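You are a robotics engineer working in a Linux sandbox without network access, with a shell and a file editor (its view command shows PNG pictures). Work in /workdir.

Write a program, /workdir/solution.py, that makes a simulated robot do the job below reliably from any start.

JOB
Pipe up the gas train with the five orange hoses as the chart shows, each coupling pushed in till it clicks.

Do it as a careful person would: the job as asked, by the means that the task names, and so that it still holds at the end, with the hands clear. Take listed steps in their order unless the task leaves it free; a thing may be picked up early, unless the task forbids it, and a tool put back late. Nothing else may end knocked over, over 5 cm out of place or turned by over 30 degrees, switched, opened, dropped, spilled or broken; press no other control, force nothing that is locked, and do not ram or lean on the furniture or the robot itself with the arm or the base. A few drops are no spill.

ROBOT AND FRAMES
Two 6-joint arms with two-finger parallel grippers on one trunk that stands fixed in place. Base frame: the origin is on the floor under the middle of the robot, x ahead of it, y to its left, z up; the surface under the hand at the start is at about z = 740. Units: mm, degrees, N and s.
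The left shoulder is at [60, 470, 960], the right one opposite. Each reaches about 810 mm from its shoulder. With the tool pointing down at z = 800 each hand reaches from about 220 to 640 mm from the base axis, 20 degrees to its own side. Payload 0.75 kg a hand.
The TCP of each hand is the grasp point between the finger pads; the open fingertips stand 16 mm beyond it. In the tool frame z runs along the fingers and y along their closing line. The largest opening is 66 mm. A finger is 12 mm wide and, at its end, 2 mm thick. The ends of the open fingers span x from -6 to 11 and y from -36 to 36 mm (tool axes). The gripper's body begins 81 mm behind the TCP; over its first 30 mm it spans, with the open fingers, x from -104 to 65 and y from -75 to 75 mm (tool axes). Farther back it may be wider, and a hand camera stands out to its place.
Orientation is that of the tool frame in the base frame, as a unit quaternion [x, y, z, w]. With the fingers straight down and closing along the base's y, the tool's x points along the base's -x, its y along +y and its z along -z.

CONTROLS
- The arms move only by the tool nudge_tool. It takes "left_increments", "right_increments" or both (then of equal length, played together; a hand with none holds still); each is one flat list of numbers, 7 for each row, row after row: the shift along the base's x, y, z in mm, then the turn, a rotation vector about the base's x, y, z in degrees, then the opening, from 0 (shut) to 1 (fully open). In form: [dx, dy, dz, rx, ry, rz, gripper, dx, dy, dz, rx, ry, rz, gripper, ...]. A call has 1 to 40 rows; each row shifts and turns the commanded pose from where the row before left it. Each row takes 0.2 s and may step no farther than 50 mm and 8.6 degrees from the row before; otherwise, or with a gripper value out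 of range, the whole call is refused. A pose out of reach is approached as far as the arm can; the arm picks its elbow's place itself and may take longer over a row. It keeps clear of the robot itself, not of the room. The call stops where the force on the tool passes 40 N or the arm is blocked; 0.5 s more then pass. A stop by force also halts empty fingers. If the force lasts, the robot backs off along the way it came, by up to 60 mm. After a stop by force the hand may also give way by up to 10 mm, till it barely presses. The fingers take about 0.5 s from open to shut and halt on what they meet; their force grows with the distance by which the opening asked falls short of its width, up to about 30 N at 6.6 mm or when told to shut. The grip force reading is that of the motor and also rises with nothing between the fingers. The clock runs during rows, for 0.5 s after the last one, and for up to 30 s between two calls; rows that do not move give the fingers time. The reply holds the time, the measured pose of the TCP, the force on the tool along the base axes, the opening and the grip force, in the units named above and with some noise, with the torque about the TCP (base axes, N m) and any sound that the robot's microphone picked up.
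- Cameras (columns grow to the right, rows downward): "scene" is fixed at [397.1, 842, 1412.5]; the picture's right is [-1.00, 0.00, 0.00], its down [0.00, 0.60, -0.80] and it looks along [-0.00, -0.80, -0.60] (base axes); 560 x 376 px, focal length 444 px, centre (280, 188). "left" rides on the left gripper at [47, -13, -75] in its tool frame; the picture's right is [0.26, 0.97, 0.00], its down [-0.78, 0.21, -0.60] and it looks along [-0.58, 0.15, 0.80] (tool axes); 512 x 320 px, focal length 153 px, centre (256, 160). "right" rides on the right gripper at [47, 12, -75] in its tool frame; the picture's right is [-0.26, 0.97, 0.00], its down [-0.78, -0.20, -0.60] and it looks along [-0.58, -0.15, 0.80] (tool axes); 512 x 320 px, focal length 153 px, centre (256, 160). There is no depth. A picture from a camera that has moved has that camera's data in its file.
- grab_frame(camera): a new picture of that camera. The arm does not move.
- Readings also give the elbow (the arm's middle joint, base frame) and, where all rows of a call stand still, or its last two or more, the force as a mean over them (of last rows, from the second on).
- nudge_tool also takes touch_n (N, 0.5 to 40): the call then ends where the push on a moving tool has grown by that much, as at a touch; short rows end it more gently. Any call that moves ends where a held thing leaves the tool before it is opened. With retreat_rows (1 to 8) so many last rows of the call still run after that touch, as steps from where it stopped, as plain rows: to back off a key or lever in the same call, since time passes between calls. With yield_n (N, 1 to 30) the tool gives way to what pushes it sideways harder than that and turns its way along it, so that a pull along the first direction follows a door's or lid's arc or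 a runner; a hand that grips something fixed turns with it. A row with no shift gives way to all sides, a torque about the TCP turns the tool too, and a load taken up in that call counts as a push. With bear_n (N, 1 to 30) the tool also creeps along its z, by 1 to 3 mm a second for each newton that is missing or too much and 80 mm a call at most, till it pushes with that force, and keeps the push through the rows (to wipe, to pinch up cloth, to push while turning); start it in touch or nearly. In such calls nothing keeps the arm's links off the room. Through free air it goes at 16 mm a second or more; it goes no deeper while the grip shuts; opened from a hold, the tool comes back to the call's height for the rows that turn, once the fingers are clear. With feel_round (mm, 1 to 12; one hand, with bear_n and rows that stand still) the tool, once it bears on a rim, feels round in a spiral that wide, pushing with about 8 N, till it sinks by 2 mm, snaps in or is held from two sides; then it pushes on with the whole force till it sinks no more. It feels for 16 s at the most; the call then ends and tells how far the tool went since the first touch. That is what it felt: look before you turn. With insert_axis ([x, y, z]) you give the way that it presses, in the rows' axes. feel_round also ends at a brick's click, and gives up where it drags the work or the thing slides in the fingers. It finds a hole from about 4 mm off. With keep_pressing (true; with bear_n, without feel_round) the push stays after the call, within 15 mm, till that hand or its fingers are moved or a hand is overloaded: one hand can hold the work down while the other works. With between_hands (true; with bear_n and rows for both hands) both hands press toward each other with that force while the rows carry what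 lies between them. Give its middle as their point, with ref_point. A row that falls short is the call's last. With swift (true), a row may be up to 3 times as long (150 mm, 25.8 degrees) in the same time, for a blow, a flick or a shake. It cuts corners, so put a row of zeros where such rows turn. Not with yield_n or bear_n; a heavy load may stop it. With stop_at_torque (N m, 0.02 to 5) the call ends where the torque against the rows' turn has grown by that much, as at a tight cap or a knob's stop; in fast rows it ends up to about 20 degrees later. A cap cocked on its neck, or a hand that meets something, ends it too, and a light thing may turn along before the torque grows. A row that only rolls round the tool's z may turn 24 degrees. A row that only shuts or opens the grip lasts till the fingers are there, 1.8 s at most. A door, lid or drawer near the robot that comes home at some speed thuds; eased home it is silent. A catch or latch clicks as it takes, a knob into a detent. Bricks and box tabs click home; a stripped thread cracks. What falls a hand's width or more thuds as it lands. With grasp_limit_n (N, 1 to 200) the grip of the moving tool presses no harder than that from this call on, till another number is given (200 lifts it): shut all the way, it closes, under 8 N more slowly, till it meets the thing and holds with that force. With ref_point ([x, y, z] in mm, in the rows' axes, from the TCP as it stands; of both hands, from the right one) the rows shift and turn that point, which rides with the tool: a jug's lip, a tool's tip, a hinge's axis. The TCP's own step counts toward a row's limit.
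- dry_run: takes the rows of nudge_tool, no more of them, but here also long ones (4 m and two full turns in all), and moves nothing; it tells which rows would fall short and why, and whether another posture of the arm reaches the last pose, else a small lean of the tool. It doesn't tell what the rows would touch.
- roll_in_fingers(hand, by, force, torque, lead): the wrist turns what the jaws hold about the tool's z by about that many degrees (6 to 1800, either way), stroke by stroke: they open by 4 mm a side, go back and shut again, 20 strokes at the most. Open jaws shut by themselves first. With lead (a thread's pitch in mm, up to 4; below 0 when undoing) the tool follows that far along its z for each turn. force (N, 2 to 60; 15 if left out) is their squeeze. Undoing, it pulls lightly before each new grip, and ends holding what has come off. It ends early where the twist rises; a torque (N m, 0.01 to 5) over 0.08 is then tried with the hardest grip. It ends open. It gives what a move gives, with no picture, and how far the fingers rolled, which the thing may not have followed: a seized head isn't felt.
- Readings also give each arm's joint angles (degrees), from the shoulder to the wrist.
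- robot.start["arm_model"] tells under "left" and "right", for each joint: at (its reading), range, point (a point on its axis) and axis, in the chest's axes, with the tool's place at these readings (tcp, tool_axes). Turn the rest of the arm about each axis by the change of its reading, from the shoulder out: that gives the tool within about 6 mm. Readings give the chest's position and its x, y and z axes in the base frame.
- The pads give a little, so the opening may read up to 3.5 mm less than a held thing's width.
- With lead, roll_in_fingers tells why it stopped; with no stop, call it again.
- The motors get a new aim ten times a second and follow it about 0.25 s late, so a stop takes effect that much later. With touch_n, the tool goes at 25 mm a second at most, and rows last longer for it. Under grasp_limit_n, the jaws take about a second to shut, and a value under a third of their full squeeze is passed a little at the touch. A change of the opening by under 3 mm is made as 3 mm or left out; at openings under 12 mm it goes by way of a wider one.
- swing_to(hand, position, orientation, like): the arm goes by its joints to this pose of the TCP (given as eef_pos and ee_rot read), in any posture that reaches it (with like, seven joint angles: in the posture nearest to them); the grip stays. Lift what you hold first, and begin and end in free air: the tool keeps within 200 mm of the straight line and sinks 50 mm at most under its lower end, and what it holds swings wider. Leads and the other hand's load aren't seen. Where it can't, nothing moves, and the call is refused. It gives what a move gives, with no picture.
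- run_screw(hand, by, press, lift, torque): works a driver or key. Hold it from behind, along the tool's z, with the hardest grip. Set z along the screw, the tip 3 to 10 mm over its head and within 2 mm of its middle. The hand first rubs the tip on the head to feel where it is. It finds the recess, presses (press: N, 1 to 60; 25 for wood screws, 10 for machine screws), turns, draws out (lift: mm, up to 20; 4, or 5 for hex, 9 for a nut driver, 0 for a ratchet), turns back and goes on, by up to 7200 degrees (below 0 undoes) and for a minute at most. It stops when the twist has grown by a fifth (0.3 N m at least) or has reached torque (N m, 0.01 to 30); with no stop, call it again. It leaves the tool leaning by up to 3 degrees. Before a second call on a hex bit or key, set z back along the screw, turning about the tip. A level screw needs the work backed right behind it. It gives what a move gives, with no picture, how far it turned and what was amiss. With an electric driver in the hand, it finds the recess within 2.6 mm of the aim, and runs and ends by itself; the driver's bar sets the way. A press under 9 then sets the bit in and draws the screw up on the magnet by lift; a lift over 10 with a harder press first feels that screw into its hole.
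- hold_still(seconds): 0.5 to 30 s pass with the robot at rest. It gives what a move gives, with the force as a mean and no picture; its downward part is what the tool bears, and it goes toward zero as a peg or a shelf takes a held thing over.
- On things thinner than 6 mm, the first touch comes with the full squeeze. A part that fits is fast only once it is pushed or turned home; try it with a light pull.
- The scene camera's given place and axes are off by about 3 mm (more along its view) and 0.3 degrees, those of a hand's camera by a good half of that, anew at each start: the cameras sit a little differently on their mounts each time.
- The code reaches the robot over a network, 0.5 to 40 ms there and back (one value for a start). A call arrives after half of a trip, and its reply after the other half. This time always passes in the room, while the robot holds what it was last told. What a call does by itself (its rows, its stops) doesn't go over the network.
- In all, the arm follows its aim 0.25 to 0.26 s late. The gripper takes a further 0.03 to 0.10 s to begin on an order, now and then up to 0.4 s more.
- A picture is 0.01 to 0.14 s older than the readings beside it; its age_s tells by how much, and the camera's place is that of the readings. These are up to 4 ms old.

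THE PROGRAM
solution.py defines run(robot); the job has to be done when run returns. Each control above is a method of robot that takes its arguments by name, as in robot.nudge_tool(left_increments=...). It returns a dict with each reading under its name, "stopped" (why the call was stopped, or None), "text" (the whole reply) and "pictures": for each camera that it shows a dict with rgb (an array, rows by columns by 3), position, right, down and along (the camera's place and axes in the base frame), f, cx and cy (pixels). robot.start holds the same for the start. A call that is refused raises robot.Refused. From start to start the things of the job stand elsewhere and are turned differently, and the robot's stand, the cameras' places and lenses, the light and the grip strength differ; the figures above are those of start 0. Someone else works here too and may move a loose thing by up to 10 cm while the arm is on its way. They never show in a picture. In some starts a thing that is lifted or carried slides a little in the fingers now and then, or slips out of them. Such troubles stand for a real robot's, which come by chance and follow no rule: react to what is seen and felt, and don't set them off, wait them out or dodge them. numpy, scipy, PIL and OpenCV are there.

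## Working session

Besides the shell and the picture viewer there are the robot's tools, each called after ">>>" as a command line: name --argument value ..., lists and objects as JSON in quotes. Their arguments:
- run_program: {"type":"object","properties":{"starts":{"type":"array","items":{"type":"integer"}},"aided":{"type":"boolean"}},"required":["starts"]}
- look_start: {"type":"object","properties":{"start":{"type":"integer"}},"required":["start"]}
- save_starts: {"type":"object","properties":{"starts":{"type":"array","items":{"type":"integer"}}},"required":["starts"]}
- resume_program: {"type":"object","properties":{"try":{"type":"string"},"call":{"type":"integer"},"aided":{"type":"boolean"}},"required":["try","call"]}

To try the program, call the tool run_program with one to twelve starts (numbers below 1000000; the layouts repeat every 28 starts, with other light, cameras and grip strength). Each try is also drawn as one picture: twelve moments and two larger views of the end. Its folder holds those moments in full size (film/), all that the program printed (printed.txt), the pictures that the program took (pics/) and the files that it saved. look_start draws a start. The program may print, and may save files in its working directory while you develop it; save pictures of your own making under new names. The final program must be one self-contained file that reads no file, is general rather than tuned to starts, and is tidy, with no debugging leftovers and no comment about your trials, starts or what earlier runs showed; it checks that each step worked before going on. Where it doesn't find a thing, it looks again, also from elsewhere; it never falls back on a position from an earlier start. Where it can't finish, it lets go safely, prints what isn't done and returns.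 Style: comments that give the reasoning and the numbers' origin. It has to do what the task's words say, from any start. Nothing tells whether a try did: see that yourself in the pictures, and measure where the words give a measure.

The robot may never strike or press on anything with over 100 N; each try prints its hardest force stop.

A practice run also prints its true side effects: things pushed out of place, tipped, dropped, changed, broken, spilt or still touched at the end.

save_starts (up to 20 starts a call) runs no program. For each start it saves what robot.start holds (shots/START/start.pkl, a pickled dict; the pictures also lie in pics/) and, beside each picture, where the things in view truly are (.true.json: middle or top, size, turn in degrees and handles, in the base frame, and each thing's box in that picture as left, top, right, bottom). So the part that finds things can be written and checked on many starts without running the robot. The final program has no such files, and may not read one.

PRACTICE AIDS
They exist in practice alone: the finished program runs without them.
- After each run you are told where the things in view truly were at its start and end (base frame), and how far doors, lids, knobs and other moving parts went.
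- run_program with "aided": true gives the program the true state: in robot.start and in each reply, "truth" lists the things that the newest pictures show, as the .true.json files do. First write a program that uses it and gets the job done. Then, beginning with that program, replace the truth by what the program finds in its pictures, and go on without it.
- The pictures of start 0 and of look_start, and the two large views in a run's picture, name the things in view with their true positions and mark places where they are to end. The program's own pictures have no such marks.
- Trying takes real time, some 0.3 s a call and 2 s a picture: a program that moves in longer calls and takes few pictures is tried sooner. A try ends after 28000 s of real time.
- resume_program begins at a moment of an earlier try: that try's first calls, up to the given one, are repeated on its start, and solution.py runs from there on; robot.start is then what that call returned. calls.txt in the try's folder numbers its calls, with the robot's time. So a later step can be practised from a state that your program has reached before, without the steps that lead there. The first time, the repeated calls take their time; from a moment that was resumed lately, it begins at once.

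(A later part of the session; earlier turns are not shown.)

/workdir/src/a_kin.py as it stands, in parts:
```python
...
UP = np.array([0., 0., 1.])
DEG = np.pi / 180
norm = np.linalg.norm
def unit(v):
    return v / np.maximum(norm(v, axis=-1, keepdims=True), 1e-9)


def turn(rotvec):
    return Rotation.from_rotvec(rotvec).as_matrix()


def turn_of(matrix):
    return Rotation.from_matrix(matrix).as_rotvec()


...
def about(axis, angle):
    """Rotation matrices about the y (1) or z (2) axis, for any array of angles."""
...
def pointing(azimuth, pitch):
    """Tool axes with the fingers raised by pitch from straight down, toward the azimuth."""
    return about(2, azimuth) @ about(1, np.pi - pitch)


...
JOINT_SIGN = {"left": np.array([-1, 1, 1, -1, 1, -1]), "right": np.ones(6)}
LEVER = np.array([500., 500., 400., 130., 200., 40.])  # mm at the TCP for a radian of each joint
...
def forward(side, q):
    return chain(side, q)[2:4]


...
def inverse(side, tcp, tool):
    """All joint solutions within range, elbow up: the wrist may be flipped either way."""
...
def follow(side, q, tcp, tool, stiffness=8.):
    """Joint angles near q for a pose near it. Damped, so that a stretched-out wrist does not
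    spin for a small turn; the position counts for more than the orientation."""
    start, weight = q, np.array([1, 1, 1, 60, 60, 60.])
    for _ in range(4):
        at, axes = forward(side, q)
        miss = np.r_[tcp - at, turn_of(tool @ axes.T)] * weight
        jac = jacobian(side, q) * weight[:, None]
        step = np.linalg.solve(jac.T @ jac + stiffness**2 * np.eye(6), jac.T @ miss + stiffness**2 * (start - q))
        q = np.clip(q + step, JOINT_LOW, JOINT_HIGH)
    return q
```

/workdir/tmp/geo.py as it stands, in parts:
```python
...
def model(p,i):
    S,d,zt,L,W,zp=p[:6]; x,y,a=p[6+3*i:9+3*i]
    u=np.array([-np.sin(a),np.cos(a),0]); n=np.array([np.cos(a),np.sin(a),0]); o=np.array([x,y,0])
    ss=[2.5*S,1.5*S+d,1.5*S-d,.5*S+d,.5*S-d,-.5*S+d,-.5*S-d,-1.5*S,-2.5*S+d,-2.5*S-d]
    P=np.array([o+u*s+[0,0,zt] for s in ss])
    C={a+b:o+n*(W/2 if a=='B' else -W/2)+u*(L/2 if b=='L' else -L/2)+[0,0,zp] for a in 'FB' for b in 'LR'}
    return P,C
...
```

```bash
cd /workdir; cat > src/b_see.py <<'EOF'


# ---------------------------------------------------------------- the things of the job

# The rack, measured in the pictures. Its frame: y along the row of vessels, x away from the
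# robot, origin on the floor under its middle.
TABLE, SOCKET_TOP, PITCH = 740., 866., 115.
HEAD_HALF, HEAD_BEVEL = np.array([16., 37., 9.1]), 2.5
RING_RADIUS, RING_HEIGHT, BORE_RADIUS = 9.35, 10., 3.5
VESSELS = ["NITROGEN", "WASHER", "TRAP", "DRYER", "BUBBLER", "FLASK"]  # from +y to -y
# Hue, its tolerance and the least saturation of each vessel's head; the first is black.
HEAD_COLOURS = [None, (49, 10, .55), (358, 11, .45), (218, 16, .5), (275, 22, .35), (138, 28, .35)]
HEADS = np.array([[0, (2.5 - k) * PITCH, SOCKET_TOP - RING_HEIGHT - HEAD_HALF[2]] for k in range(6)])
PORTS = {f"{VESSELS[k]} {name}": np.array([0, HEADS[k, 1] + offset, SOCKET_TOP])
         for k, pairs in enumerate([[("OUT", 0)]] + [[("IN", 22), ("OUT", -22)]] * 3
                                   + [[("IN", 0)], [("IN", 22), ("OUT", -22)]])
         for name, offset in pairs}

# A coupling. Its frame: origin in the middle of the white hex nut, z toward the stem's tip.
NUT_HALF, NUT_CORNER, NUT_FLAT = 10.9, 8.08, 7.
STEM_RADIUS, TIP = 3.3, 24.2
SLEEVE_LENGTH, SLEEVE_RADII, HOSE_RADIUS, HOSE_LENGTH = 11., (4.65, 4.02), 3.5, 320.


# ---------------------------------------------------------------- pictures

def ramp(x, width):
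    """A soft step from 0 to 1 around x = 0."""
    return np.clip(x / width + .5, 0, 1).astype(np.float32)


class View:
    """A picture with its camera's place (eye) and axes (right, down, along as columns)."""

    def __init__(self, picture):
        self.image = picture["rgb"].astype(np.float32)
        self.size = np.array(self.image.shape[1::-1])
        self.focal, self.centre = picture["f"], np.array([picture["cx"], picture["cy"]])
        self.eye = np.array(picture["position"], float)
        self.axes = Rotation.from_matrix(np.c_[picture["right"], picture["down"], picture["along"]]).as_matrix()
        smooth = cv2.GaussianBlur(self.image, (0, 0), .7) / 255
        hue, self.saturation, self.value = cv2.split(cv2.cvtColor(smooth, cv2.COLOR_RGB2HSV))
        self.orange = ramp(11 - abs(hue - 19), 3) * ramp(self.saturation - .45, .12) * (self.value > .08)
        self.heads = [ramp(.3 - self.value, .06) * ramp(.35 - self.saturation, .1)]
        for centre, spread, least in HEAD_COLOURS[1:]:
            self.heads.append(ramp(spread - abs((hue - centre + 180) % 360 - 180), 4)
                              * ramp(self.saturation - least, .12) * (self.value > .06))

    def depth(self, points):
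        return (points - self.eye) @ self.axes[:, 2]

    def project(self, points):
        local = (points - self.eye) @ self.axes
        return local[..., :2] / np.maximum(local[..., 2:], 1) * self.focal + self.centre

    def sees(self, points, border=3):
        pixels = self.project(points)
        return (self.depth(points) > 15) & (pixels > border).all(-1) & (pixels < self.size - border).all(-1)

    def ray(self, pixels):
        flat = (np.asarray(pixels) - self.centre) / self.focal
        return unit(np.concatenate([flat, np.ones_like(flat[..., :1])], -1) @ self.axes.T)


def sample(image, pixels):
    """Image values at pixels of any shape (..., 2); zero outside the picture."""
    flat = (pixels.reshape(-1, 2) - .5).astype(np.float32)
    count = len(flat)
    flat = np.resize(flat, (count // 1024 + 1, 1024, 2))
    values = cv2.remap(image, flat, None, cv2.INTER_LINEAR)
    return values.reshape((-1,) + image.shape[2:])[:count].reshape(pixels.shape[:-1] + image.shape[2:])


class Outline:
    """Points on a model's visible edges, each with its tangent, outward direction and kind."""

    def __init__(self):
        self.parts = []

    def add(self, points, tangent, outward, kind, shown=True):
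        points = np.atleast_2d(points)
        columns = [np.broadcast_to(c, (len(points), 3)) for c in (points, tangent, outward)]
        table = np.column_stack(columns + [np.full(len(points), kind)])
        self.parts.append(table[np.broadcast_to(shown, len(points))])

    def arrays(self):
        table = np.vstack(self.parts)
        return table[:, :3], table[:, 3:6], table[:, 6:9], table[:, 9].astype(int)


def fit_edges(views, model, origin, axes, pivot, prior, schedule):
    """Shift and turn (about pivot) a model till its outline lies on the pictures' edges.

    Each outline point weighs all edges within reach of it, the nearer and stronger the more; the
    schedule narrows reach and tolerance (pixels) step by step. prior is the covariance of the six
    numbers sought. Returns them, their information matrix and each kind's share of found edges.
    """
    x, hold = np.zeros(6), np.linalg.inv(prior)
    for reach, tolerance in schedule:
        spin = turn(x[3:])
        at, frame = pivot + x[:3] + spin @ (origin - pivot), spin @ axes
        rows = [edge_candidates(view, model, at, frame, pivot + x[:3], reach, tolerance > 2) for view in views]
        jac, offsets, strength, kinds = [np.concatenate(column) for column in zip(*rows)]
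        step = np.zeros(6)
        for _ in range(6):
            weight = strength * np.exp(-.5 * ((offsets - (jac @ step)[:, None]) / tolerance)**2)
            total = weight.sum(1)
            target = (weight * offsets).sum(1) / (total + 1e-9)
            trust = total / (total + .15) / (3 * tolerance**2)  # neighbouring points err alike
            information = jac.T @ (jac * trust[:, None])
            step = np.linalg.solve(information + hold, jac.T @ (trust * target) - hold @ x)
        x = x + step
    return x, information, kinds, np.minimum(total, 1)


def edge_candidates(view, model, origin, axes, pivot, reach, coarse):
    """For each outline point: how it moves across its edge with the model, and the places and
    strengths of the picture's edges on the line across."""
    points, tangents, outward, kinds = model.outline((view.eye - origin) @ axes, coarse)
    points = origin + points @ axes.T
    shown = view.sees(points)
    points, tangents, outward, kinds = points[shown], tangents[shown] @ axes.T, outward[shown] @ axes.T, kinds[shown]
    pixels = view.project(points)
    along = unit(view.project(points + .1 * tangents) - pixels)
    across = along[:, ::-1] * [-1, 1]
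    across *= np.sign(((view.project(points + .1 * outward) - pixels) * across).sum(1))[:, None]
    offsets = np.arange(-reach - 2, reach + 2.1, .5)
    line = pixels[:, None] + offsets[:, None] * across[:, None]
    colour = sum(sample(view.image, line + s * along[:, None]) for s in (-.8, 0, .8)) / 3
    change = colour[:, 5:-3] - colour[:, 3:-5]
    contrast = norm(change, axis=2) / (colour[:, 4:-4].mean(2) + 25)
    before, after = np.roll(contrast, 1, 1), np.roll(contrast, -1, 1)
    peak = (contrast >= before) & (contrast > after)
    peak[:, [0, -1]] = False
    places = offsets[4:-4] + peak * .25 * (after - before) / np.maximum(2 * contrast - before - after, 1e-6)
    strength = peak * model.likely(view, kinds, line, change.sum(2)) * contrast**2 / (contrast**2 + .13**2)
    normal = across @ view.axes[:, :2].T - np.outer((across * (pixels - view.centre)).sum(1) / view.focal, view.axes[:, 2])
    normal *= (view.focal / view.depth(points))[:, None]
    return np.c_[normal, np.cross(points - pivot, normal)], places, strength, kinds


class RackModel:
    """The heads' outlines (kinds 0 to 5, by head) and the socket rings."""
    RING_FOOT, BORE, RING = 10, 20, 21  # a ring's foot lies on head number kind - RING_FOOT

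    def __init__(self, plugged=()):
        self.plugged = plugged

    def outline(self, eye, coarse):
        edges, inner = Outline(), HEAD_HALF - HEAD_BEVEL
        for k, centre in enumerate(HEADS):
            seen_from = eye - centre
            for axis, count in enumerate((5, 14, 4)):
                i, j = (axis + 1) % 3, (axis + 2) % 3
                for si, sj in ((1, 1), (1, -1), (-1, 1), (-1, -1)):
                    if (seen_from[i] * si > HEAD_HALF[i]) == (seen_from[j] * sj > HEAD_HALF[j]):
                        continue  # an edge is on the outline where just one of its faces shows
                    p = np.zeros((count, 3))
                    p[:, axis] = np.linspace(-1, 1, count) * (HEAD_HALF[axis] - 3.5)
                    p[:, i], p[:, j] = si * inner[i], sj * inner[j]
                    out = unit(np.cross(np.eye(3)[axis], p - seen_from))
                    out *= np.sign(out[:, i] * si + out[:, j] * sj)[:, None]
                    edges.add(centre + p + out * HEAD_BEVEL, np.eye(3)[axis], out, k)
        angles = np.arange(16) * np.pi / 8
        radial = np.c_[np.cos(angles), np.sin(angles), 0 * angles]
        tangent = np.cross(UP, radial)
        for name, centre in ({} if coarse else PORTS).items():
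            seen_from = eye - centre
            toward = unit(seen_from * [1, 1, 0])
            front, free = radial @ toward, name not in self.plugged
            edges.add(centre + radial * BORE_RADIUS, tangent, radial, self.BORE, free and seen_from[2] > .2 * norm(seen_from))
            edges.add(centre + radial * RING_RADIUS - UP * RING_HEIGHT, tangent, radial,
                      self.RING_FOOT + VESSELS.index(name.split()[0]), (front > .2) & (seen_from[2] > 0))
            edges.add(centre + radial * (RING_RADIUS - .3) - UP * .3, tangent, radial, self.RING,
                      (front < -.1) & (free and seen_from[2] > 0))
            sine = min(RING_RADIUS / norm(seen_from[:2]), 1)
            for s in (1, -1):
                out = s * np.cross(UP, toward) * np.sqrt(1 - sine**2) + toward * sine
                edges.add(centre + out * RING_RADIUS - np.outer([.25, .45, .65, .85], UP) * RING_HEIGHT, UP, out, self.RING)
        arrays = edges.arrays()
        shown = ~self.hidden(eye, arrays[0])
        return [a[shown] for a in arrays]

    @staticmethod
    def hidden(eye, points):
        """Which points have a head or a ring between them and the eye."""
        sight = eye - points
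        sight[abs(sight) < 1e-6] = 1e-6
        near, far = [(HEADS[:, None] + s * (HEAD_HALF - 1) - points) / sight for s in (-1, 1)]
        enter, leave = np.minimum(near, far).max(2), np.maximum(near, far).min(2)
        by_head = ((leave > enter) & (enter > 0) & (enter < 1)).any(0)
        off = points[:, :2] - np.array(list(PORTS.values()))[:, None, :2]
        length = (sight[:, :2]**2).sum(1)
        nearest = -(off * sight[:, :2]).sum(2) / length
        half = np.sqrt(np.maximum((RING_RADIUS + .7)**2 - ((off + nearest[..., None] * sight[:, :2])**2).sum(2), 0) / length)
        low, high = np.sort([(z - points[:, 2]) / sight[:, 2] for z in (SOCKET_TOP - RING_HEIGHT, SOCKET_TOP + .7)], 0)
        enter, leave = np.maximum(nearest - half, low), np.minimum(nearest + half, high)
        return by_head | ((leave > enter) & (enter > 0) & (norm(off, axis=2) > RING_RADIUS + 1)).any(0)

    def likely(self, view, kinds, line, brightening):
        """A head's edge has its colour on one side only; a bore is darker than its rim."""
        colour = np.zeros(line.shape[:2])
        for k, mask in enumerate(view.heads):
            rows = (kinds == k) | (kinds == self.RING_FOOT + k)
            colour[rows] = sample(mask, line[rows])
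        inside, outside, kinds = colour[:, :-8], colour[:, 8:], kinds[:, None]
        return np.select([kinds < self.RING_FOOT, kinds < self.BORE, kinds == self.BORE],
                         [inside * (1 - outside), outside * (1 - inside), brightening > 0], 1.)


def head_points():
    """Points on the top and front of each head, shape (6, n, 3)."""
    top = [[x, y, HEAD_HALF[2]] for x in (-12, 12) for y in (-32, -16, 0, 16, 32)]
    front = [[-HEAD_HALF[0], y, 0] for y in (-32, 0, 32)]
    return HEADS[:, None] + np.array(top + front)


def find_rack(views):
    """The rack's origin and axes that put the most heads on their colours, and how many per view.

    The chart's labels have the same colours but not the heads' spacing. The masks are widened by
    the 12 mm or so that an uncalibrated hand camera errs by.
    """
    step, best = 4., (-1,)
    xs, ys = np.arange(300, 801, step), np.arange(-750, 751, step)
    grid = np.stack(np.broadcast_arrays(xs[:, None], ys, SOCKET_TOP - RING_HEIGHT - 3), -1)
    maps = np.zeros((5,) + grid.shape[:2], np.float32)
    for view in views:
        pixels, shown = view.project(grid), view.sees(grid)
        for k in range(5):
            mask = sample(view.heads[k + 1], pixels) * shown
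            inside = cv2.blur(mask, (17, 9))
            maps[k] += cv2.GaussianBlur(np.clip(inside - 1.3 * cv2.blur(mask, (41, 33)), 0, .4), (0, 0), 2) / .4
    for yaw in np.arange(-30, 31, 1.5) * DEG:
        total = 0
        for k in range(5):
            dx, dy = about(2, yaw)[:2, 1] * HEADS[k + 1, 1] / step
            total = total + np.sqrt(cv2.warpAffine(maps[k], np.array([[1, 0, -dy], [0, 1, -dx]]), maps[k].shape[::-1]))
        i, j = np.unravel_index(total.argmax(), total.shape)
        best = max(best, (total[i, j], xs[i], ys[j], yaw))
    return np.array([best[1], best[2], 0.]), about(2, best[3]), best[0]
EOF
cat > src/c_arm.py <<'EOF'


# ---------------------------------------------------------------- arm control

# The joints' servo stiffness in N m per radian, from pressing on a fixed thing.
STIFFNESS = np.array([100., 150., 160., 25., 60., 10.])
# How far each joint trails its aim when moving, to begin with; learnt from there.
FRICTION_LAG = np.array([.35, .65, .5, .3, .25, .3]) * DEG


class Arm:
    """One arm, steered in joint space. Aims lead the joints by their friction lag."""

    def __init__(self, robot, side):
        self.robot, self.side, self.grip = robot, side, 1.
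        self.lag = {1: FRICTION_LAG.copy(), -1: -FRICTION_LAG}
        self.take(robot.start)
        self.aim = self.q.copy()

    def take(self, reply):
        """Keep a reply's readings. The pose is read more finely than the joint angles."""
        side, self.reply = self.side, reply
        q = np.array(reply[side + "_joint angles"])[[0, 1, 3, 4, 5, 6]] * DEG * JOINT_SIGN[side]
        tool = Rotation.from_quat(reply[side + "_ee_rot"]).as_matrix()
        self.q = follow(side, q, np.array(reply[side + "_eef_pos"]), tool, 30.)
        self.width = reply[side + "_grip_width"]
        self.force = np.array(reply.get(side + "_mean force", reply[side + "_ft_force"]))

    def swing(self, q):
        """Go by the joints to q. This also makes the commanded pose known exactly."""
        tcp, tool = forward(self.side, q)
        like = np.insert(q * JOINT_SIGN[self.side] / DEG, 2, 0)
        self.take(self.robot.swing_to(hand=self.side, position=tcp.tolist(), like=like.tolist(),
                                      orientation=Rotation.from_matrix(tool).as_quat().tolist()))
        self.aim = np.array(self.q if self.reply["stopped"] else q)

    def send(self, aims, grip=None, rest=1, pace=35., **options):
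        """Play joint aims as rows of at most pace mm, then rest. False if the call was stopped."""
        self.grip = self.grip if grip is None else grip
        steps = [self.aim]
        for aim in aims:
            (p0, r0), (p1, r1) = forward(self.side, steps[-1]), forward(self.side, aim)
            count = max(norm(p1 - p0) / pace, norm(turn_of(r1 @ r0.T)) / (6.5 * DEG), abs(aim - steps[-1]).max() / (9 * DEG))
            steps += list(np.linspace(steps[-1], aim, int(count) + 2)[1:])
        steps += steps[-1:] * rest
        tcp, tool = forward(self.side, np.array(steps))
        rows = np.c_[np.diff(tcp, axis=0), turn_of(tool[1:] @ tool[:-1].transpose(0, 2, 1)) / DEG,
                     np.full(len(steps) - 1, self.grip)]
        self.heard = ""
        for first in range(0, len(rows), 40):
            part = rows[first:first + 40]
            self.take(self.robot.nudge_tool(**{self.side + "_increments": part.ravel().tolist()}, **options))
            self.heard += " ".join(line for line in self.reply["text"].splitlines() if line.startswith("heard"))
            self.aim = steps[first + len(part)]
            if self.reply["stopped"]:
                self.aim = self.q.copy()  # a stop sets the commanded pose to the measured one
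                return False
        return True

    def go(self, path, grip=None, deadband=.15, **options):
        """Follow a joint path, leading each joint by its lag, and learn the lags from the result."""
        lead, way, last, turned = self.aim - self.q, np.zeros(6), self.q, self.q
        aims = []
        for q in path:
            now = np.where(abs(q - last) * LEVER > deadband, np.sign(q - last), 0)
            turned = np.where((now != 0) & (now != way), last, turned)
            way = np.where(now != 0, now, way)
            last = np.where(now != 0, q, last)
            lead = np.select([way > 0, way < 0], [self.lag[1], self.lag[-1]], lead)
            aims.append(last + lead)
        if not self.send(aims, grip, **options):
            return False
        moved = (self.q - turned) * way * LEVER > .25
        for s, lag in self.lag.items():
            lag[:] = np.select([(way == s) & moved, way == s], [self.aim - self.q, lag + s * .1 * DEG], lag)
            np.clip(lag, s * FRICTION_LAG - 1.2 * DEG, s * FRICTION_LAG + 1.2 * DEG, out=lag)
        return True
EOF
cat > dev/tap.py <<'EOF'


import pickle as _pk, time as _tm, traceback as _tb
np.set_printoptions(precision=1, suppress=True, linewidth=190)
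LOG = []
def note(tag, **kw): LOG.append(dict(note=tag, **kw))
class Tap:
    def __init__(s, robot):
        s._r = robot; s.start = robot.start; s.Refused = robot.Refused; s.n = 0
    def __getattr__(s, name):
        f = getattr(s._r, name)
        def call(**kw):
            t = _tm.time(); r = f(**kw); s.n += 1
            keep = {k: v for k, v in r.items() if k != 'pictures'}
            if r.get('pictures'):
                keep['pictures'] = {c: {**{k: v for k, v in p.items() if k != 'rgb'}, 'png': cv2.imencode('.png', p['rgb'])[1]} for c, p in r['pictures'].items()}
            LOG.append(dict(call=name, kw=kw, r=keep, n=s.n, real=_tm.time() - t)); s.last = r
            return r
        return call
_run = run
def run(robot):
    t = _tm.time()
    try: _run(Tap(robot))
    except Exception: print(_tb.format_exc())
    finally:
        _pk.dump(LOG, open('log.pkl', 'wb')); print('real %.0f s, in calls %.0f s' % (_tm.time() - t, sum(l.get('real', 0) for l in LOG)))
EOF
cat > dev/e7.py <<'EOF'

def near(side, q, tcp, tool):
    s = inverse(side, np.array(tcp, float), tool)
    return min(s, key=lambda a: abs(a - q).sum()) if s else None
def line(arm, tcp, tool, q=None):
    q = arm.q if q is None else q
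    p0, r0 = forward(arm.side, q); w = turn_of(tool @ r0.T); n = int(max(norm(tcp - p0) / 30, norm(w) / (6 * DEG))) + 1; out = []
    for f in np.arange(1, n + 1) / n:
        q = follow(arm.side, q, p0 + f * (tcp - p0), turn(f * w) @ r0); out.append(q)
    return out
def run(robot):
    arms = {s: Arm(robot, s) for s in ('left', 'right')}
    views = []
    for s, a in arms.items():
        sg = 1 if s == 'left' else -1
        a.swing(near(s, a.q, [330, sg * 230, 1080], pointing(-sg * 15 * DEG, 25 * DEG)))
        print(s, (a.aim - a.q) / DEG, a.reply['stopped'])
        views.append(View(robot.grab_frame(camera=s)['pictures'][s]))
    o, R, sc = find_rack(views); print('rack', o, turn_of(R) / DEG, sc); note('rack', o=o, R=R)
    rng = np.random.default_rng(1)
    for s, a in arms.items():
        sg = 1 if s == 'left' else -1
        other = arms['right' if s == 'left' else 'left']
        other.go(line(other, np.array([330, -sg * 430, 1080.]), pointing(0, 0)))
        done = 0
        while done < 16:
            if done % 2: tcp = np.array([o[0] - rng.uniform(40, 70), np.clip(o[1] + rng.uniform(-310, 310), -450, 450), rng.uniform(905, 930)]); tool = pointing(-sg * rng.uniform(-25, 45) * DEG, rng.uniform(45, 65) * DEG)
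            else: tcp = np.array([o[0] - rng.uniform(100, 200), np.clip(o[1] + rng.uniform(-310, 310), -450, 450), rng.uniform(905, 1000)]); tool = turn(rng.normal(0, .15, 3)) @ pointing(-sg * rng.uniform(-50, 70) * DEG, rng.uniform(10, 50) * DEG)
            if sg * tcp[1] < -100: continue
            q = near(s, a.q, tcp, tool)
            if q is None or abs(q[3]) > 2.2: continue
            path = list(np.linspace(a.q, q, 12)[1:]); P = forward(s, np.array(path))[0]
            if P[:, 2].min() < 895 or P[:, 0].max() > o[0] - 20: 
                if rng.random() < .9: continue
                a.go(line(a, np.array([330, sg * 230, 1050.]), pointing(0, .3)));continue
            done += 1
            a.go([q]); errs = [forward(s, a.q)[0] - tcp]; note('pose', side=s, q=a.q, aim=a.aim, want=q)
            robot.grab_frame(camera=s)
            if done % 4 == 1:
                for d in (None, rng.normal(0, 3, 3), None, rng.normal(0, 1, 3), None):
                    if d is not None: tcp = tcp + d; q = follow(s, a.q, tcp, tool)
                    q0 = a.q; a.go([q]); errs.append(forward(s, a.q)[0] - tcp); note('fine', side=s, q=a.q, aim=a.aim, want=q, q0=q0)
            print(s, a.q / DEG, 'lead', ((a.aim - a.q) / DEG * 10), *errs, a.reply['stopped'] or '')
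EOF
cat src/a_kin.py src/b_see.py src/c_arm.py dev/e7.py dev/tap.py > solution.py; python -c "import solution"
```

```text
(no output)
```

>>> run_program --starts '[0,8,13]' --aided true

```text
start 0: the program ran to its end; ended at 33 s after 28 calls; force stops 0; side effects: none; picture: runs/012_start0/film.png
truly, at the start (base frame, mm): gas hose middle [286.0, 160.0, 744.0]; hose coupling middle [273.0, 341.0, 747.0], turned 3.0 degrees; hose coupling middle [295.0, -21.0, 747.0], turned -177.0 degrees; gas hose middle [381.0, 18.0, 744.0]; hose coupling middle [412.0, 197.0, 747.0], turned -10.0 degrees; hose coupling middle [343.0, -160.0, 747.0], turned 168.0 degrees; gas hose middle [490.0, 121.0, 744.0]; hose coupling middle [487.0, 301.0, 747.0], turned 5.0 degrees; hose coupling middle [464.0, -58.0, 747.0], turned 169.0 degrees; gas hose middle [433.0, -101.0, 744.0]; hose coupling middle [444.0, 81.0, 747.0], turned -5.0 degrees; hose coupling middle [427.0, -282.0, 747.0], turned 180.0 degrees; gas hose middle [465.0, 189.0, 745.0]; hose coupling middle [440.0, 369.0, 747.0], turned 6.0 degrees; hose coupling middle [493.0, 10.0, 748.0], turned -169.0 degrees; hose chart middle [755.0, 175.0, 913.0], turned -107.0 degrees
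truly, at the end (base frame, mm): gas hose middle [286.0, 160.0, 744.0]; hose coupling middle [273.0, 341.0, 747.0], turned 3.0 degrees; hose coupling middle [295.0, -21.0, 747.0], turned -177.0 degrees; gas hose middle [381.0, 18.0, 744.0]; hose coupling middle [412.0, 197.0, 747.0], turned -10.0 degrees; hose coupling middle [343.0, -160.0, 747.0], turned 168.0 degrees; gas hose middle [490.0, 121.0, 744.0]; hose coupling middle [487.0, 301.0, 747.0], turned 5.0 degrees; hose coupling middle [464.0, -58.0, 747.0], turned 169.0 degrees; gas hose middle [433.0, -101.0, 744.0]; hose coupling middle [444.0, 81.0, 747.0], turned -5.0 degrees; hose coupling middle [427.0, -282.0, 747.0], turned 180.0 degrees; gas hose middle [465.0, 189.0, 745.0]; hose coupling middle [440.0, 369.0, 747.0], turned 6.0 degrees; hose coupling middle [493.0, 10.0, 748.0], turned -169.0 degrees; hose chart middle [755.0, 175.0, 913.0], turned -107.0 degrees
left [-0.3 -1.3  0.2  0.2 -0.6  0.4] None
right [-0.3 -1.3  0.1 -0.3 -0.4 -0.2] None
rack [544.  86.   0.] [ 0.   0.  -1.5] 4.6388893
left [ -1.2  -2.  127.2 -40.8  48.3  67. ] lead [ 3.1 -9.7 -8.7 -2.5  0.6  3. ] [-3.   0.9 -7.2] [-2.  0. -4.] [-1.6  0.4 -0.5] [-0.7 -0.3 -1.1] [-0.4 -0.3 -0.4] [ 1.6 -0.1  1.4] 
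left [-53.9  38.6  82.8 -62.7  -9.7  58. ] lead [  0.2  -3.2 -15.   -7.1  -4.    3.4] [-4.7 -0.3 -6. ] 
left [-18.9  -8.9 156.    9.1 -26.   -2.6] lead [  5.5  -5.5   1.8   5.2 -10.   -5.7] [0.  0.2 1.3] 
left [-62.3  51.8  49.5  54.3  51.9 -76.2] lead [  0.8  -0.8 -20.5   4.7   4.6  -3.2] [-1.3 -0.9 -0.5] 
left [ -43.7    5.5  108.1   47.8   67.  -112.1] lead [  3.5 -13.2  -9.8   1.9   0.6   1.1] [-2.3  3.3 -7.7] [ 5.  -2.9  1.9] [0.6 0.6 1.1] [-0.7 -0.7 -0. ] [-0.7  0.2 -0.9] [ 0.3 -0.9  0. ] 
left [-36.5  13.6 117.4  88.8   6.  -93.5] lead [ 2.6 -3.1 -1.7  0.   0.3  0.8] [ 0.7  0.6 -1.3] 
Traceback (most recent call last):
  File "solution.py", line 493, in run
    try: _run(Tap(robot))
         ~~~~^^^^^^^^^^^^
  File "solution.py", line 464, in run
    a.go([q]); errs = [forward(s, a.q)[0] - tcp]; note('pose', side=s, q=a.q, aim=a.aim, want=q)
    ~~~~^^^^^
  File "solution.py", line 421, in go
    if not self.send(aims, grip, **options):
           ~~~~~~~~~^^^^^^^^^^^^^^^^^^^^^^^
  File "solution.py", line 402, in send
    self.take(self.robot.nudge_tool(**{self.side + "_increments": part.ravel().tolist()}, **options))
              ~~~~~~~~~~~~~~~~~~~~~^^^^^^^^^^^^^^^^^^^^^^^^^^^^^^^^^^^^^^^^^^^^^^^^^^^^^^^^^^^^^^^^^
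  File "solution.py", line 483, in call
    t = _tm.time(); r = f(**kw); s.n += 1
                        ~^^^^^^
Refused: row 8 steps farther than a row can; nothing moved

real 23 s, in calls 22 s

start 8: the program ran to its end; ended at 15 s after 15 calls; force stops 0; side effects: none; picture: runs/012_start8/film.png
truly, at the start (base frame, mm): gas hose middle [320.0, -60.0, 744.0]; hose coupling middle [334.0, 121.0, 747.0], turned -4.0 degrees; hose coupling middle [302.0, -241.0, 747.0], turned 174.0 degrees; gas hose middle [385.0, -101.0, 748.0]; hose coupling middle [481.0, 52.0, 755.0], turned -36.0 degrees; hose coupling middle [311.0, -265.0, 747.0], turned 164.0 degrees; gas hose middle [490.0, -9.0, 755.0]; hose coupling middle [363.0, 120.0, 747.0], turned 43.0 degrees; gas hose middle [359.0, -203.0, 748.0]; hose coupling middle [273.0, -44.0, 748.0], turned 30.0 degrees; hose coupling middle [434.0, -368.0, 747.0], turned -156.0 degrees; gas hose middle [462.0, 79.0, 744.0]; hose coupling middle [483.0, 260.0, 747.0], turned -7.0 degrees; hose coupling middle [439.0, -101.0, 747.0], turned 173.0 degrees; yellow tray middle [400.0, -655.0, 757.0], turned -90.0 degrees
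truly, at the end (base frame, mm): gas hose middle [320.0, -60.0, 744.0]; hose coupling middle [334.0, 121.0, 747.0], turned -4.0 degrees; hose coupling middle [302.0, -241.0, 747.0], turned 174.0 degrees; gas hose middle [385.0, -101.0, 748.0]; hose coupling middle [481.0, 52.0, 755.0], turned -36.0 degrees; hose coupling middle [311.0, -265.0, 747.0], turned 164.0 degrees; gas hose middle [490.0, -9.0, 755.0]; hose coupling middle [363.0, 120.0, 747.0], turned 43.0 degrees; gas hose middle [359.0, -203.0, 748.0]; hose coupling middle [273.0, -44.0, 748.0], turned 30.0 degrees; hose coupling middle [434.0, -368.0, 747.0], turned -156.0 degrees; gas hose middle [462.0, 79.0, 744.0]; hose coupling middle [483.0, 260.0, 747.0], turned -7.0 degrees; hose coupling middle [439.0, -101.0, 747.0], turned 173.0 degrees; hose chart middle [780.0, 22.0, 913.0], turned -82.0 degrees; yellow tray middle [400.0, -655.0, 757.0], turned -90.0 degrees
left [ 0.1 -1.  -0.2  0.5 -0.1  0. ] None
right [ 0.1 -1.  -0.1 -0.1 -0.4  0. ] None
rack [ 532. -126.    0.] [0. 0. 3.] 4.1235
left [-37.7   8.4 113.8 -29.5  32.9  26.1] lead [ 0.5 -2.3 -9.4 -2.  -0.1 -1.4] [ -1.7   3.4 -11.3] [-2.3  1.9 -8.9] [-3.5  0.6 -2.7] [-0.1  0.7  0.5] [ 0.  -0.7  1.7] [ 0.1 -0.   0.4] 
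left [-59.1  37.5  85.9 -93.6 -43.6  67.6] lead [-2.3 -4.5 -8.5  3.9 -6.8 -1.5] [-0.  -0.9 -2.7] 
Traceback (most recent call last):
  File "solution.py", line 493, in run
    try: _run(Tap(robot))
         ~~~~^^^^^^^^^^^^
  File "solution.py", line 464, in run
    a.go([q]); errs = [forward(s, a.q)[0] - tcp]; note('pose', side=s, q=a.q, aim=a.aim, want=q)
    ~~~~^^^^^
  File "solution.py", line 421, in go
    if not self.send(aims, grip, **options):
           ~~~~~~~~~^^^^^^^^^^^^^^^^^^^^^^^
  File "solution.py", line 402, in send
    self.take(self.robot.nudge_tool(**{self.side + "_increments": part.ravel().tolist()}, **options))
              ~~~~~~~~~~~~~~~~~~~~~^^^^^^^^^^^^^^^^^^^^^^^^^^^^^^^^^^^^^^^^^^^^^^^^^^^^^^^^^^^^^^^^^
  File "solution.py", line 483, in call
    t = _tm.time(); r = f(**kw); s.n += 1
                        ~^^^^^^
Refused: row 1 steps farther than a row can; nothing moved

real 10 s, in calls 10 s

start 13: the program ran to its end; ended at 36 s after 30 calls; force stops 0; side effects: none; picture: runs/012_start13/film.png
truly, at the start (base frame, mm): gas hose middle [316.0, 229.0, 744.0]; hose coupling middle [346.0, 408.0, 747.0], turned -10.0 degrees; hose coupling middle [283.0, 50.0, 747.0], turned 170.0 degrees; gas hose middle [395.0, -6.0, 747.0]; hose coupling middle [332.0, 164.0, 747.0], turned 14.0 degrees; hose coupling middle [481.0, -165.0, 747.0], turned -144.0 degrees; gas hose middle [397.0, 175.0, 745.0]; hose coupling middle [417.0, 355.0, 747.0], turned -4.0 degrees; hose coupling middle [360.0, -2.0, 748.0], turned 167.0 degrees; gas hose middle [426.0, -45.0, 753.0]; hose coupling middle [477.0, 129.0, 749.0], turned -33.0 degrees; hose coupling middle [385.0, -221.0, 747.0], turned 172.0 degrees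; gas hose middle [478.0, 246.0, 744.0]; hose coupling middle [501.0, 426.0, 747.0], turned -8.0 degrees; hose coupling middle [452.0, 67.0, 747.0], turned 172.0 degrees; reactor lid middle [505.0, 605.0, 760.0], turned -90.0 degrees
truly, at the end (base frame, mm): gas hose middle [316.0, 229.0, 744.0]; hose coupling middle [346.0, 408.0, 747.0], turned -10.0 degrees; hose coupling middle [283.0, 50.0, 747.0], turned 170.0 degrees; gas hose middle [395.0, -6.0, 747.0]; hose coupling middle [332.0, 164.0, 747.0], turned 14.0 degrees; hose coupling middle [481.0, -165.0, 747.0], turned -144.0 degrees; gas hose middle [397.0, 175.0, 745.0]; hose coupling middle [417.0, 355.0, 747.0], turned -4.0 degrees; hose coupling middle [360.0, -2.0, 748.0], turned 167.0 degrees; gas hose middle [426.0, -45.0, 753.0]; hose coupling middle [477.0, 129.0, 749.0], turned -33.0 degrees; hose coupling middle [385.0, -221.0, 747.0], turned 172.0 degrees; gas hose middle [478.0, 246.0, 744.0]; hose coupling middle [501.0, 426.0, 747.0], turned -8.0 degrees; hose coupling middle [452.0, 67.0, 747.0], turned 172.0 degrees; yellow tray middle [400.0, -505.0, 757.0], turned -90.0 degrees
left [-0.2 -1.3  0.1  0.2 -0.4 -0.1] None
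right [-0.1 -1.2  0.1 -0.4 -0.4 -0.3] None
rack [564.  78.   0.] [0.  0.  4.5] 4.219151
left [ -2.8   1.5 123.1 -39.8  48.3  64.5] lead [  0.3 -12.1  -0.1  -6.    3.5   4.3] [-3.   1.2 -8. ] [-2.8 -1.4 -6.2] [-1.6 -0.2  0.1] [ 1.   0.5 -0.1] [ 0.7  0.8 -0.3] [-0.5 -0.7 -0.6] 
left [-52.4  41.8  76.7 -77.1  -7.7  72.9] lead [  0.5  -4.2 -14.5  -8.3  -2.7  10.1] [-2.6  1.1 -5.8] 
left [-19.1  -5.1 151.7   8.9 -25.6  -3.1] lead [  4.1 -10.6   3.1   3.2  -7.   -3.5] [1.6 0.2 1.6] 
left [-60.9  58.1  37.2  50.5  55.  -69.5] lead [ 0.8 -7.2 -9.8  4.4 -1.  -4.2] [-0.1  0.1 -1. ] 
left [ -42.4    8.8  103.6   47.4   67.1 -109.8] lead [  2.7  -2.9 -11.8   3.6   1.5   1.4] [-1.8 -0.1 -7.7] [-0.   1.5  1.1] [1.  0.6 0.5] [-0.1 -0.3  1. ] [-0.2 -1.2 -1.3] [-0.5  0.5 -0.4] 
left [-35.7  16.6 112.5  69.    5.6 -73. ] lead [  1.7  -4.1   0.7  14.   -0.8 -13.7] [ 0.5  0.4 -0.7] 
left [-55.2  34.   54.7   8.6  82.1 -52.3] lead [ -0.6  -3.9 -12.1   0.2  -0.1   3.3] [-0.8  0.6 -0.6] 
Traceback (most recent call last):
  File "solution.py", line 493, in run
    try: _run(Tap(robot))
         ~~~~^^^^^^^^^^^^
  File "solution.py", line 464, in run
    a.go([q]); errs = [forward(s, a.q)[0] - tcp]; note('pose', side=s, q=a.q, aim=a.aim, want=q)
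    ~~~~^^^^^
  File "solution.py", line 421, in go
    if not self.send(aims, grip, **options):
           ~~~~~~~~~^^^^^^^^^^^^^^^^^^^^^^^
  File "solution.py", line 402, in send
    self.take(self.robot.nudge_tool(**{self.side + "_increments": part.ravel().tolist()}, **options))
              ~~~~~~~~~~~~~~~~~~~~~^^^^^^^^^^^^^^^^^^^^^^^^^^^^^^^^^^^^^^^^^^^^^^^^^^^^^^^^^^^^^^^^^
  File "solution.py", line 483, in call
    t = _tm.time(); r = f(**kw); s.n += 1
                        ~^^^^^^
Refused: row 1 steps farther than a row can; nothing moved

real 25 s, in calls 24 s
```

```bash
cd /workdir; ls runs; cat runs/012_start0/printed.txt
```

```text
003_start0
004_start0
005_start0
006_start0
007_start0
008_start0
009_start0
010_start0
011_start0
012_start0
012_start13
012_start8
left [-0.3 -1.3  0.2  0.2 -0.6  0.4] None
right [-0.3 -1.3  0.1 -0.3 -0.4 -0.2] None
rack [544.  86.   0.] [ 0.   0.  -1.5] 4.6388893
left [ -1.2  -2.  127.2 -40.8  48.3  67. ] lead [ 3.1 -9.7 -8.7 -2.5  0.6  3. ] [-3.   0.9 -7.2] [-2.  0. -4.] [-1.6  0.4 -0.5] [-0.7 -0.3 -1.1] [-0.4 -0.3 -0.4] [ 1.6 -0.1  1.4] 
left [-53.9  38.6  82.8 -62.7  -9.7  58. ] lead [  0.2  -3.2 -15.   -7.1  -4.    3.4] [-4.7 -0.3 -6. ] 
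left [-18.9  -8.9 156.    9.1 -26.   -2.6] lead [  5.5  -5.5   1.8   5.2 -10.   -5.7] [0.  0.2 1.3] 
left [-62.3  51.8  49.5  54.3  51.9 -76.2] lead [  0.8  -0.8 -20.5   4.7   4.6  -3.2] [-1.3 -0.9 -0.5] 
left [ -43.7    5.5  108.1   47.8   67.  -112.1] lead [  3.5 -13.2  -9.8   1.9   0.6   1.1] [-2.3  3.3 -7.7] [ 5.  -2.9  1.9] [0.6 0.6 1.1] [-0.7 -0.7 -0. ] [-0.7  0.2 -0.9] [ 0.3 -0.9  0. ] 
left [-36.5  13.6 117.4  88.8   6.  -93.5] lead [ 2.6 -3.1 -1.7  0.   0.3  0.8] [ 0.7  0.6 -1.3] 
Traceback (most recent call last):
  File "solution.py", line 493, in run
    try: _run(Tap(robot))
         ~~~~^^^^^^^^^^^^
  File "solution.py", line 464, in run
    a.go([q]); errs = [forward(s, a.q)[0] - tcp]; note('pose', side=s, q=a.q, aim=a.aim, want=q)
    ~~~~^^^^^
  File "solution.py", line 421, in go
    if not self.send(aims, grip, **options):
           ~~~~~~~~~^^^^^^^^^^^^^^^^^^^^^^^
  File "solution.py", line 402, in send
    self.take(self.robot.nudge_tool(**{self.side + "_increments": part.ravel().tolist()}, **options))
              ~~~~~~~~~~~~~~~~~~~~~^^^^^^^^^^^^^^^^^^^^^^^^^^^^^^^^^^^^^^^^^^^^^^^^^^^^^^^^^^^^^^^^^
  File "solution.py", line 483, in call
    t = _tm.time(); r = f(**kw); s.n += 1
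                        ~^^^^^^
Refused: row 8 steps farther than a row can; nothing moved

real 23 s, in calls 22 s
```

```bash
cd /workdir; python - <<'EOF'
s=open('src/c_arm.py').read()
a=s.index("        steps = [self.aim]\n");b=s.index("        tcp, tool = forward(self.side, np.array(steps))")
s=s[:a]+'''        corners = np.array([self.aim, *aims])
        dense = np.vstack([corners[:1]] + [np.linspace(a, b, 3 + int(abs(b - a).max() / DEG))[1:]
                                           for a, b in zip(corners, corners[1:])])
        tcp, tool = forward(self.side, dense)
        effort = np.max([norm(np.diff(tcp, axis=0), axis=1) / pace, abs(np.diff(dense, axis=0)).max(1) / (9 * DEG),
                         norm(turn_of(tool[1:] @ tool[:-1].transpose(0, 2, 1)), axis=1) / (7 * DEG)], 0)
        effort = np.r_[0, np.cumsum(effort + 1e-6)]
        marks = np.r_[np.linspace(0, effort[-1], int(effort[-1]) + 2), [effort[-1]] * rest]
        steps = np.stack([np.interp(marks, effort, joint) for joint in dense.T], 1)
'''+s[b:].replace("np.array(steps))","steps)")
open('src/c_arm.py','w').write(s)
EOF
cat src/a_kin.py src/b_see.py src/c_arm.py dev/e7.py dev/tap.py > solution.py; python -c "import solution"
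```

```text
(no output)
```

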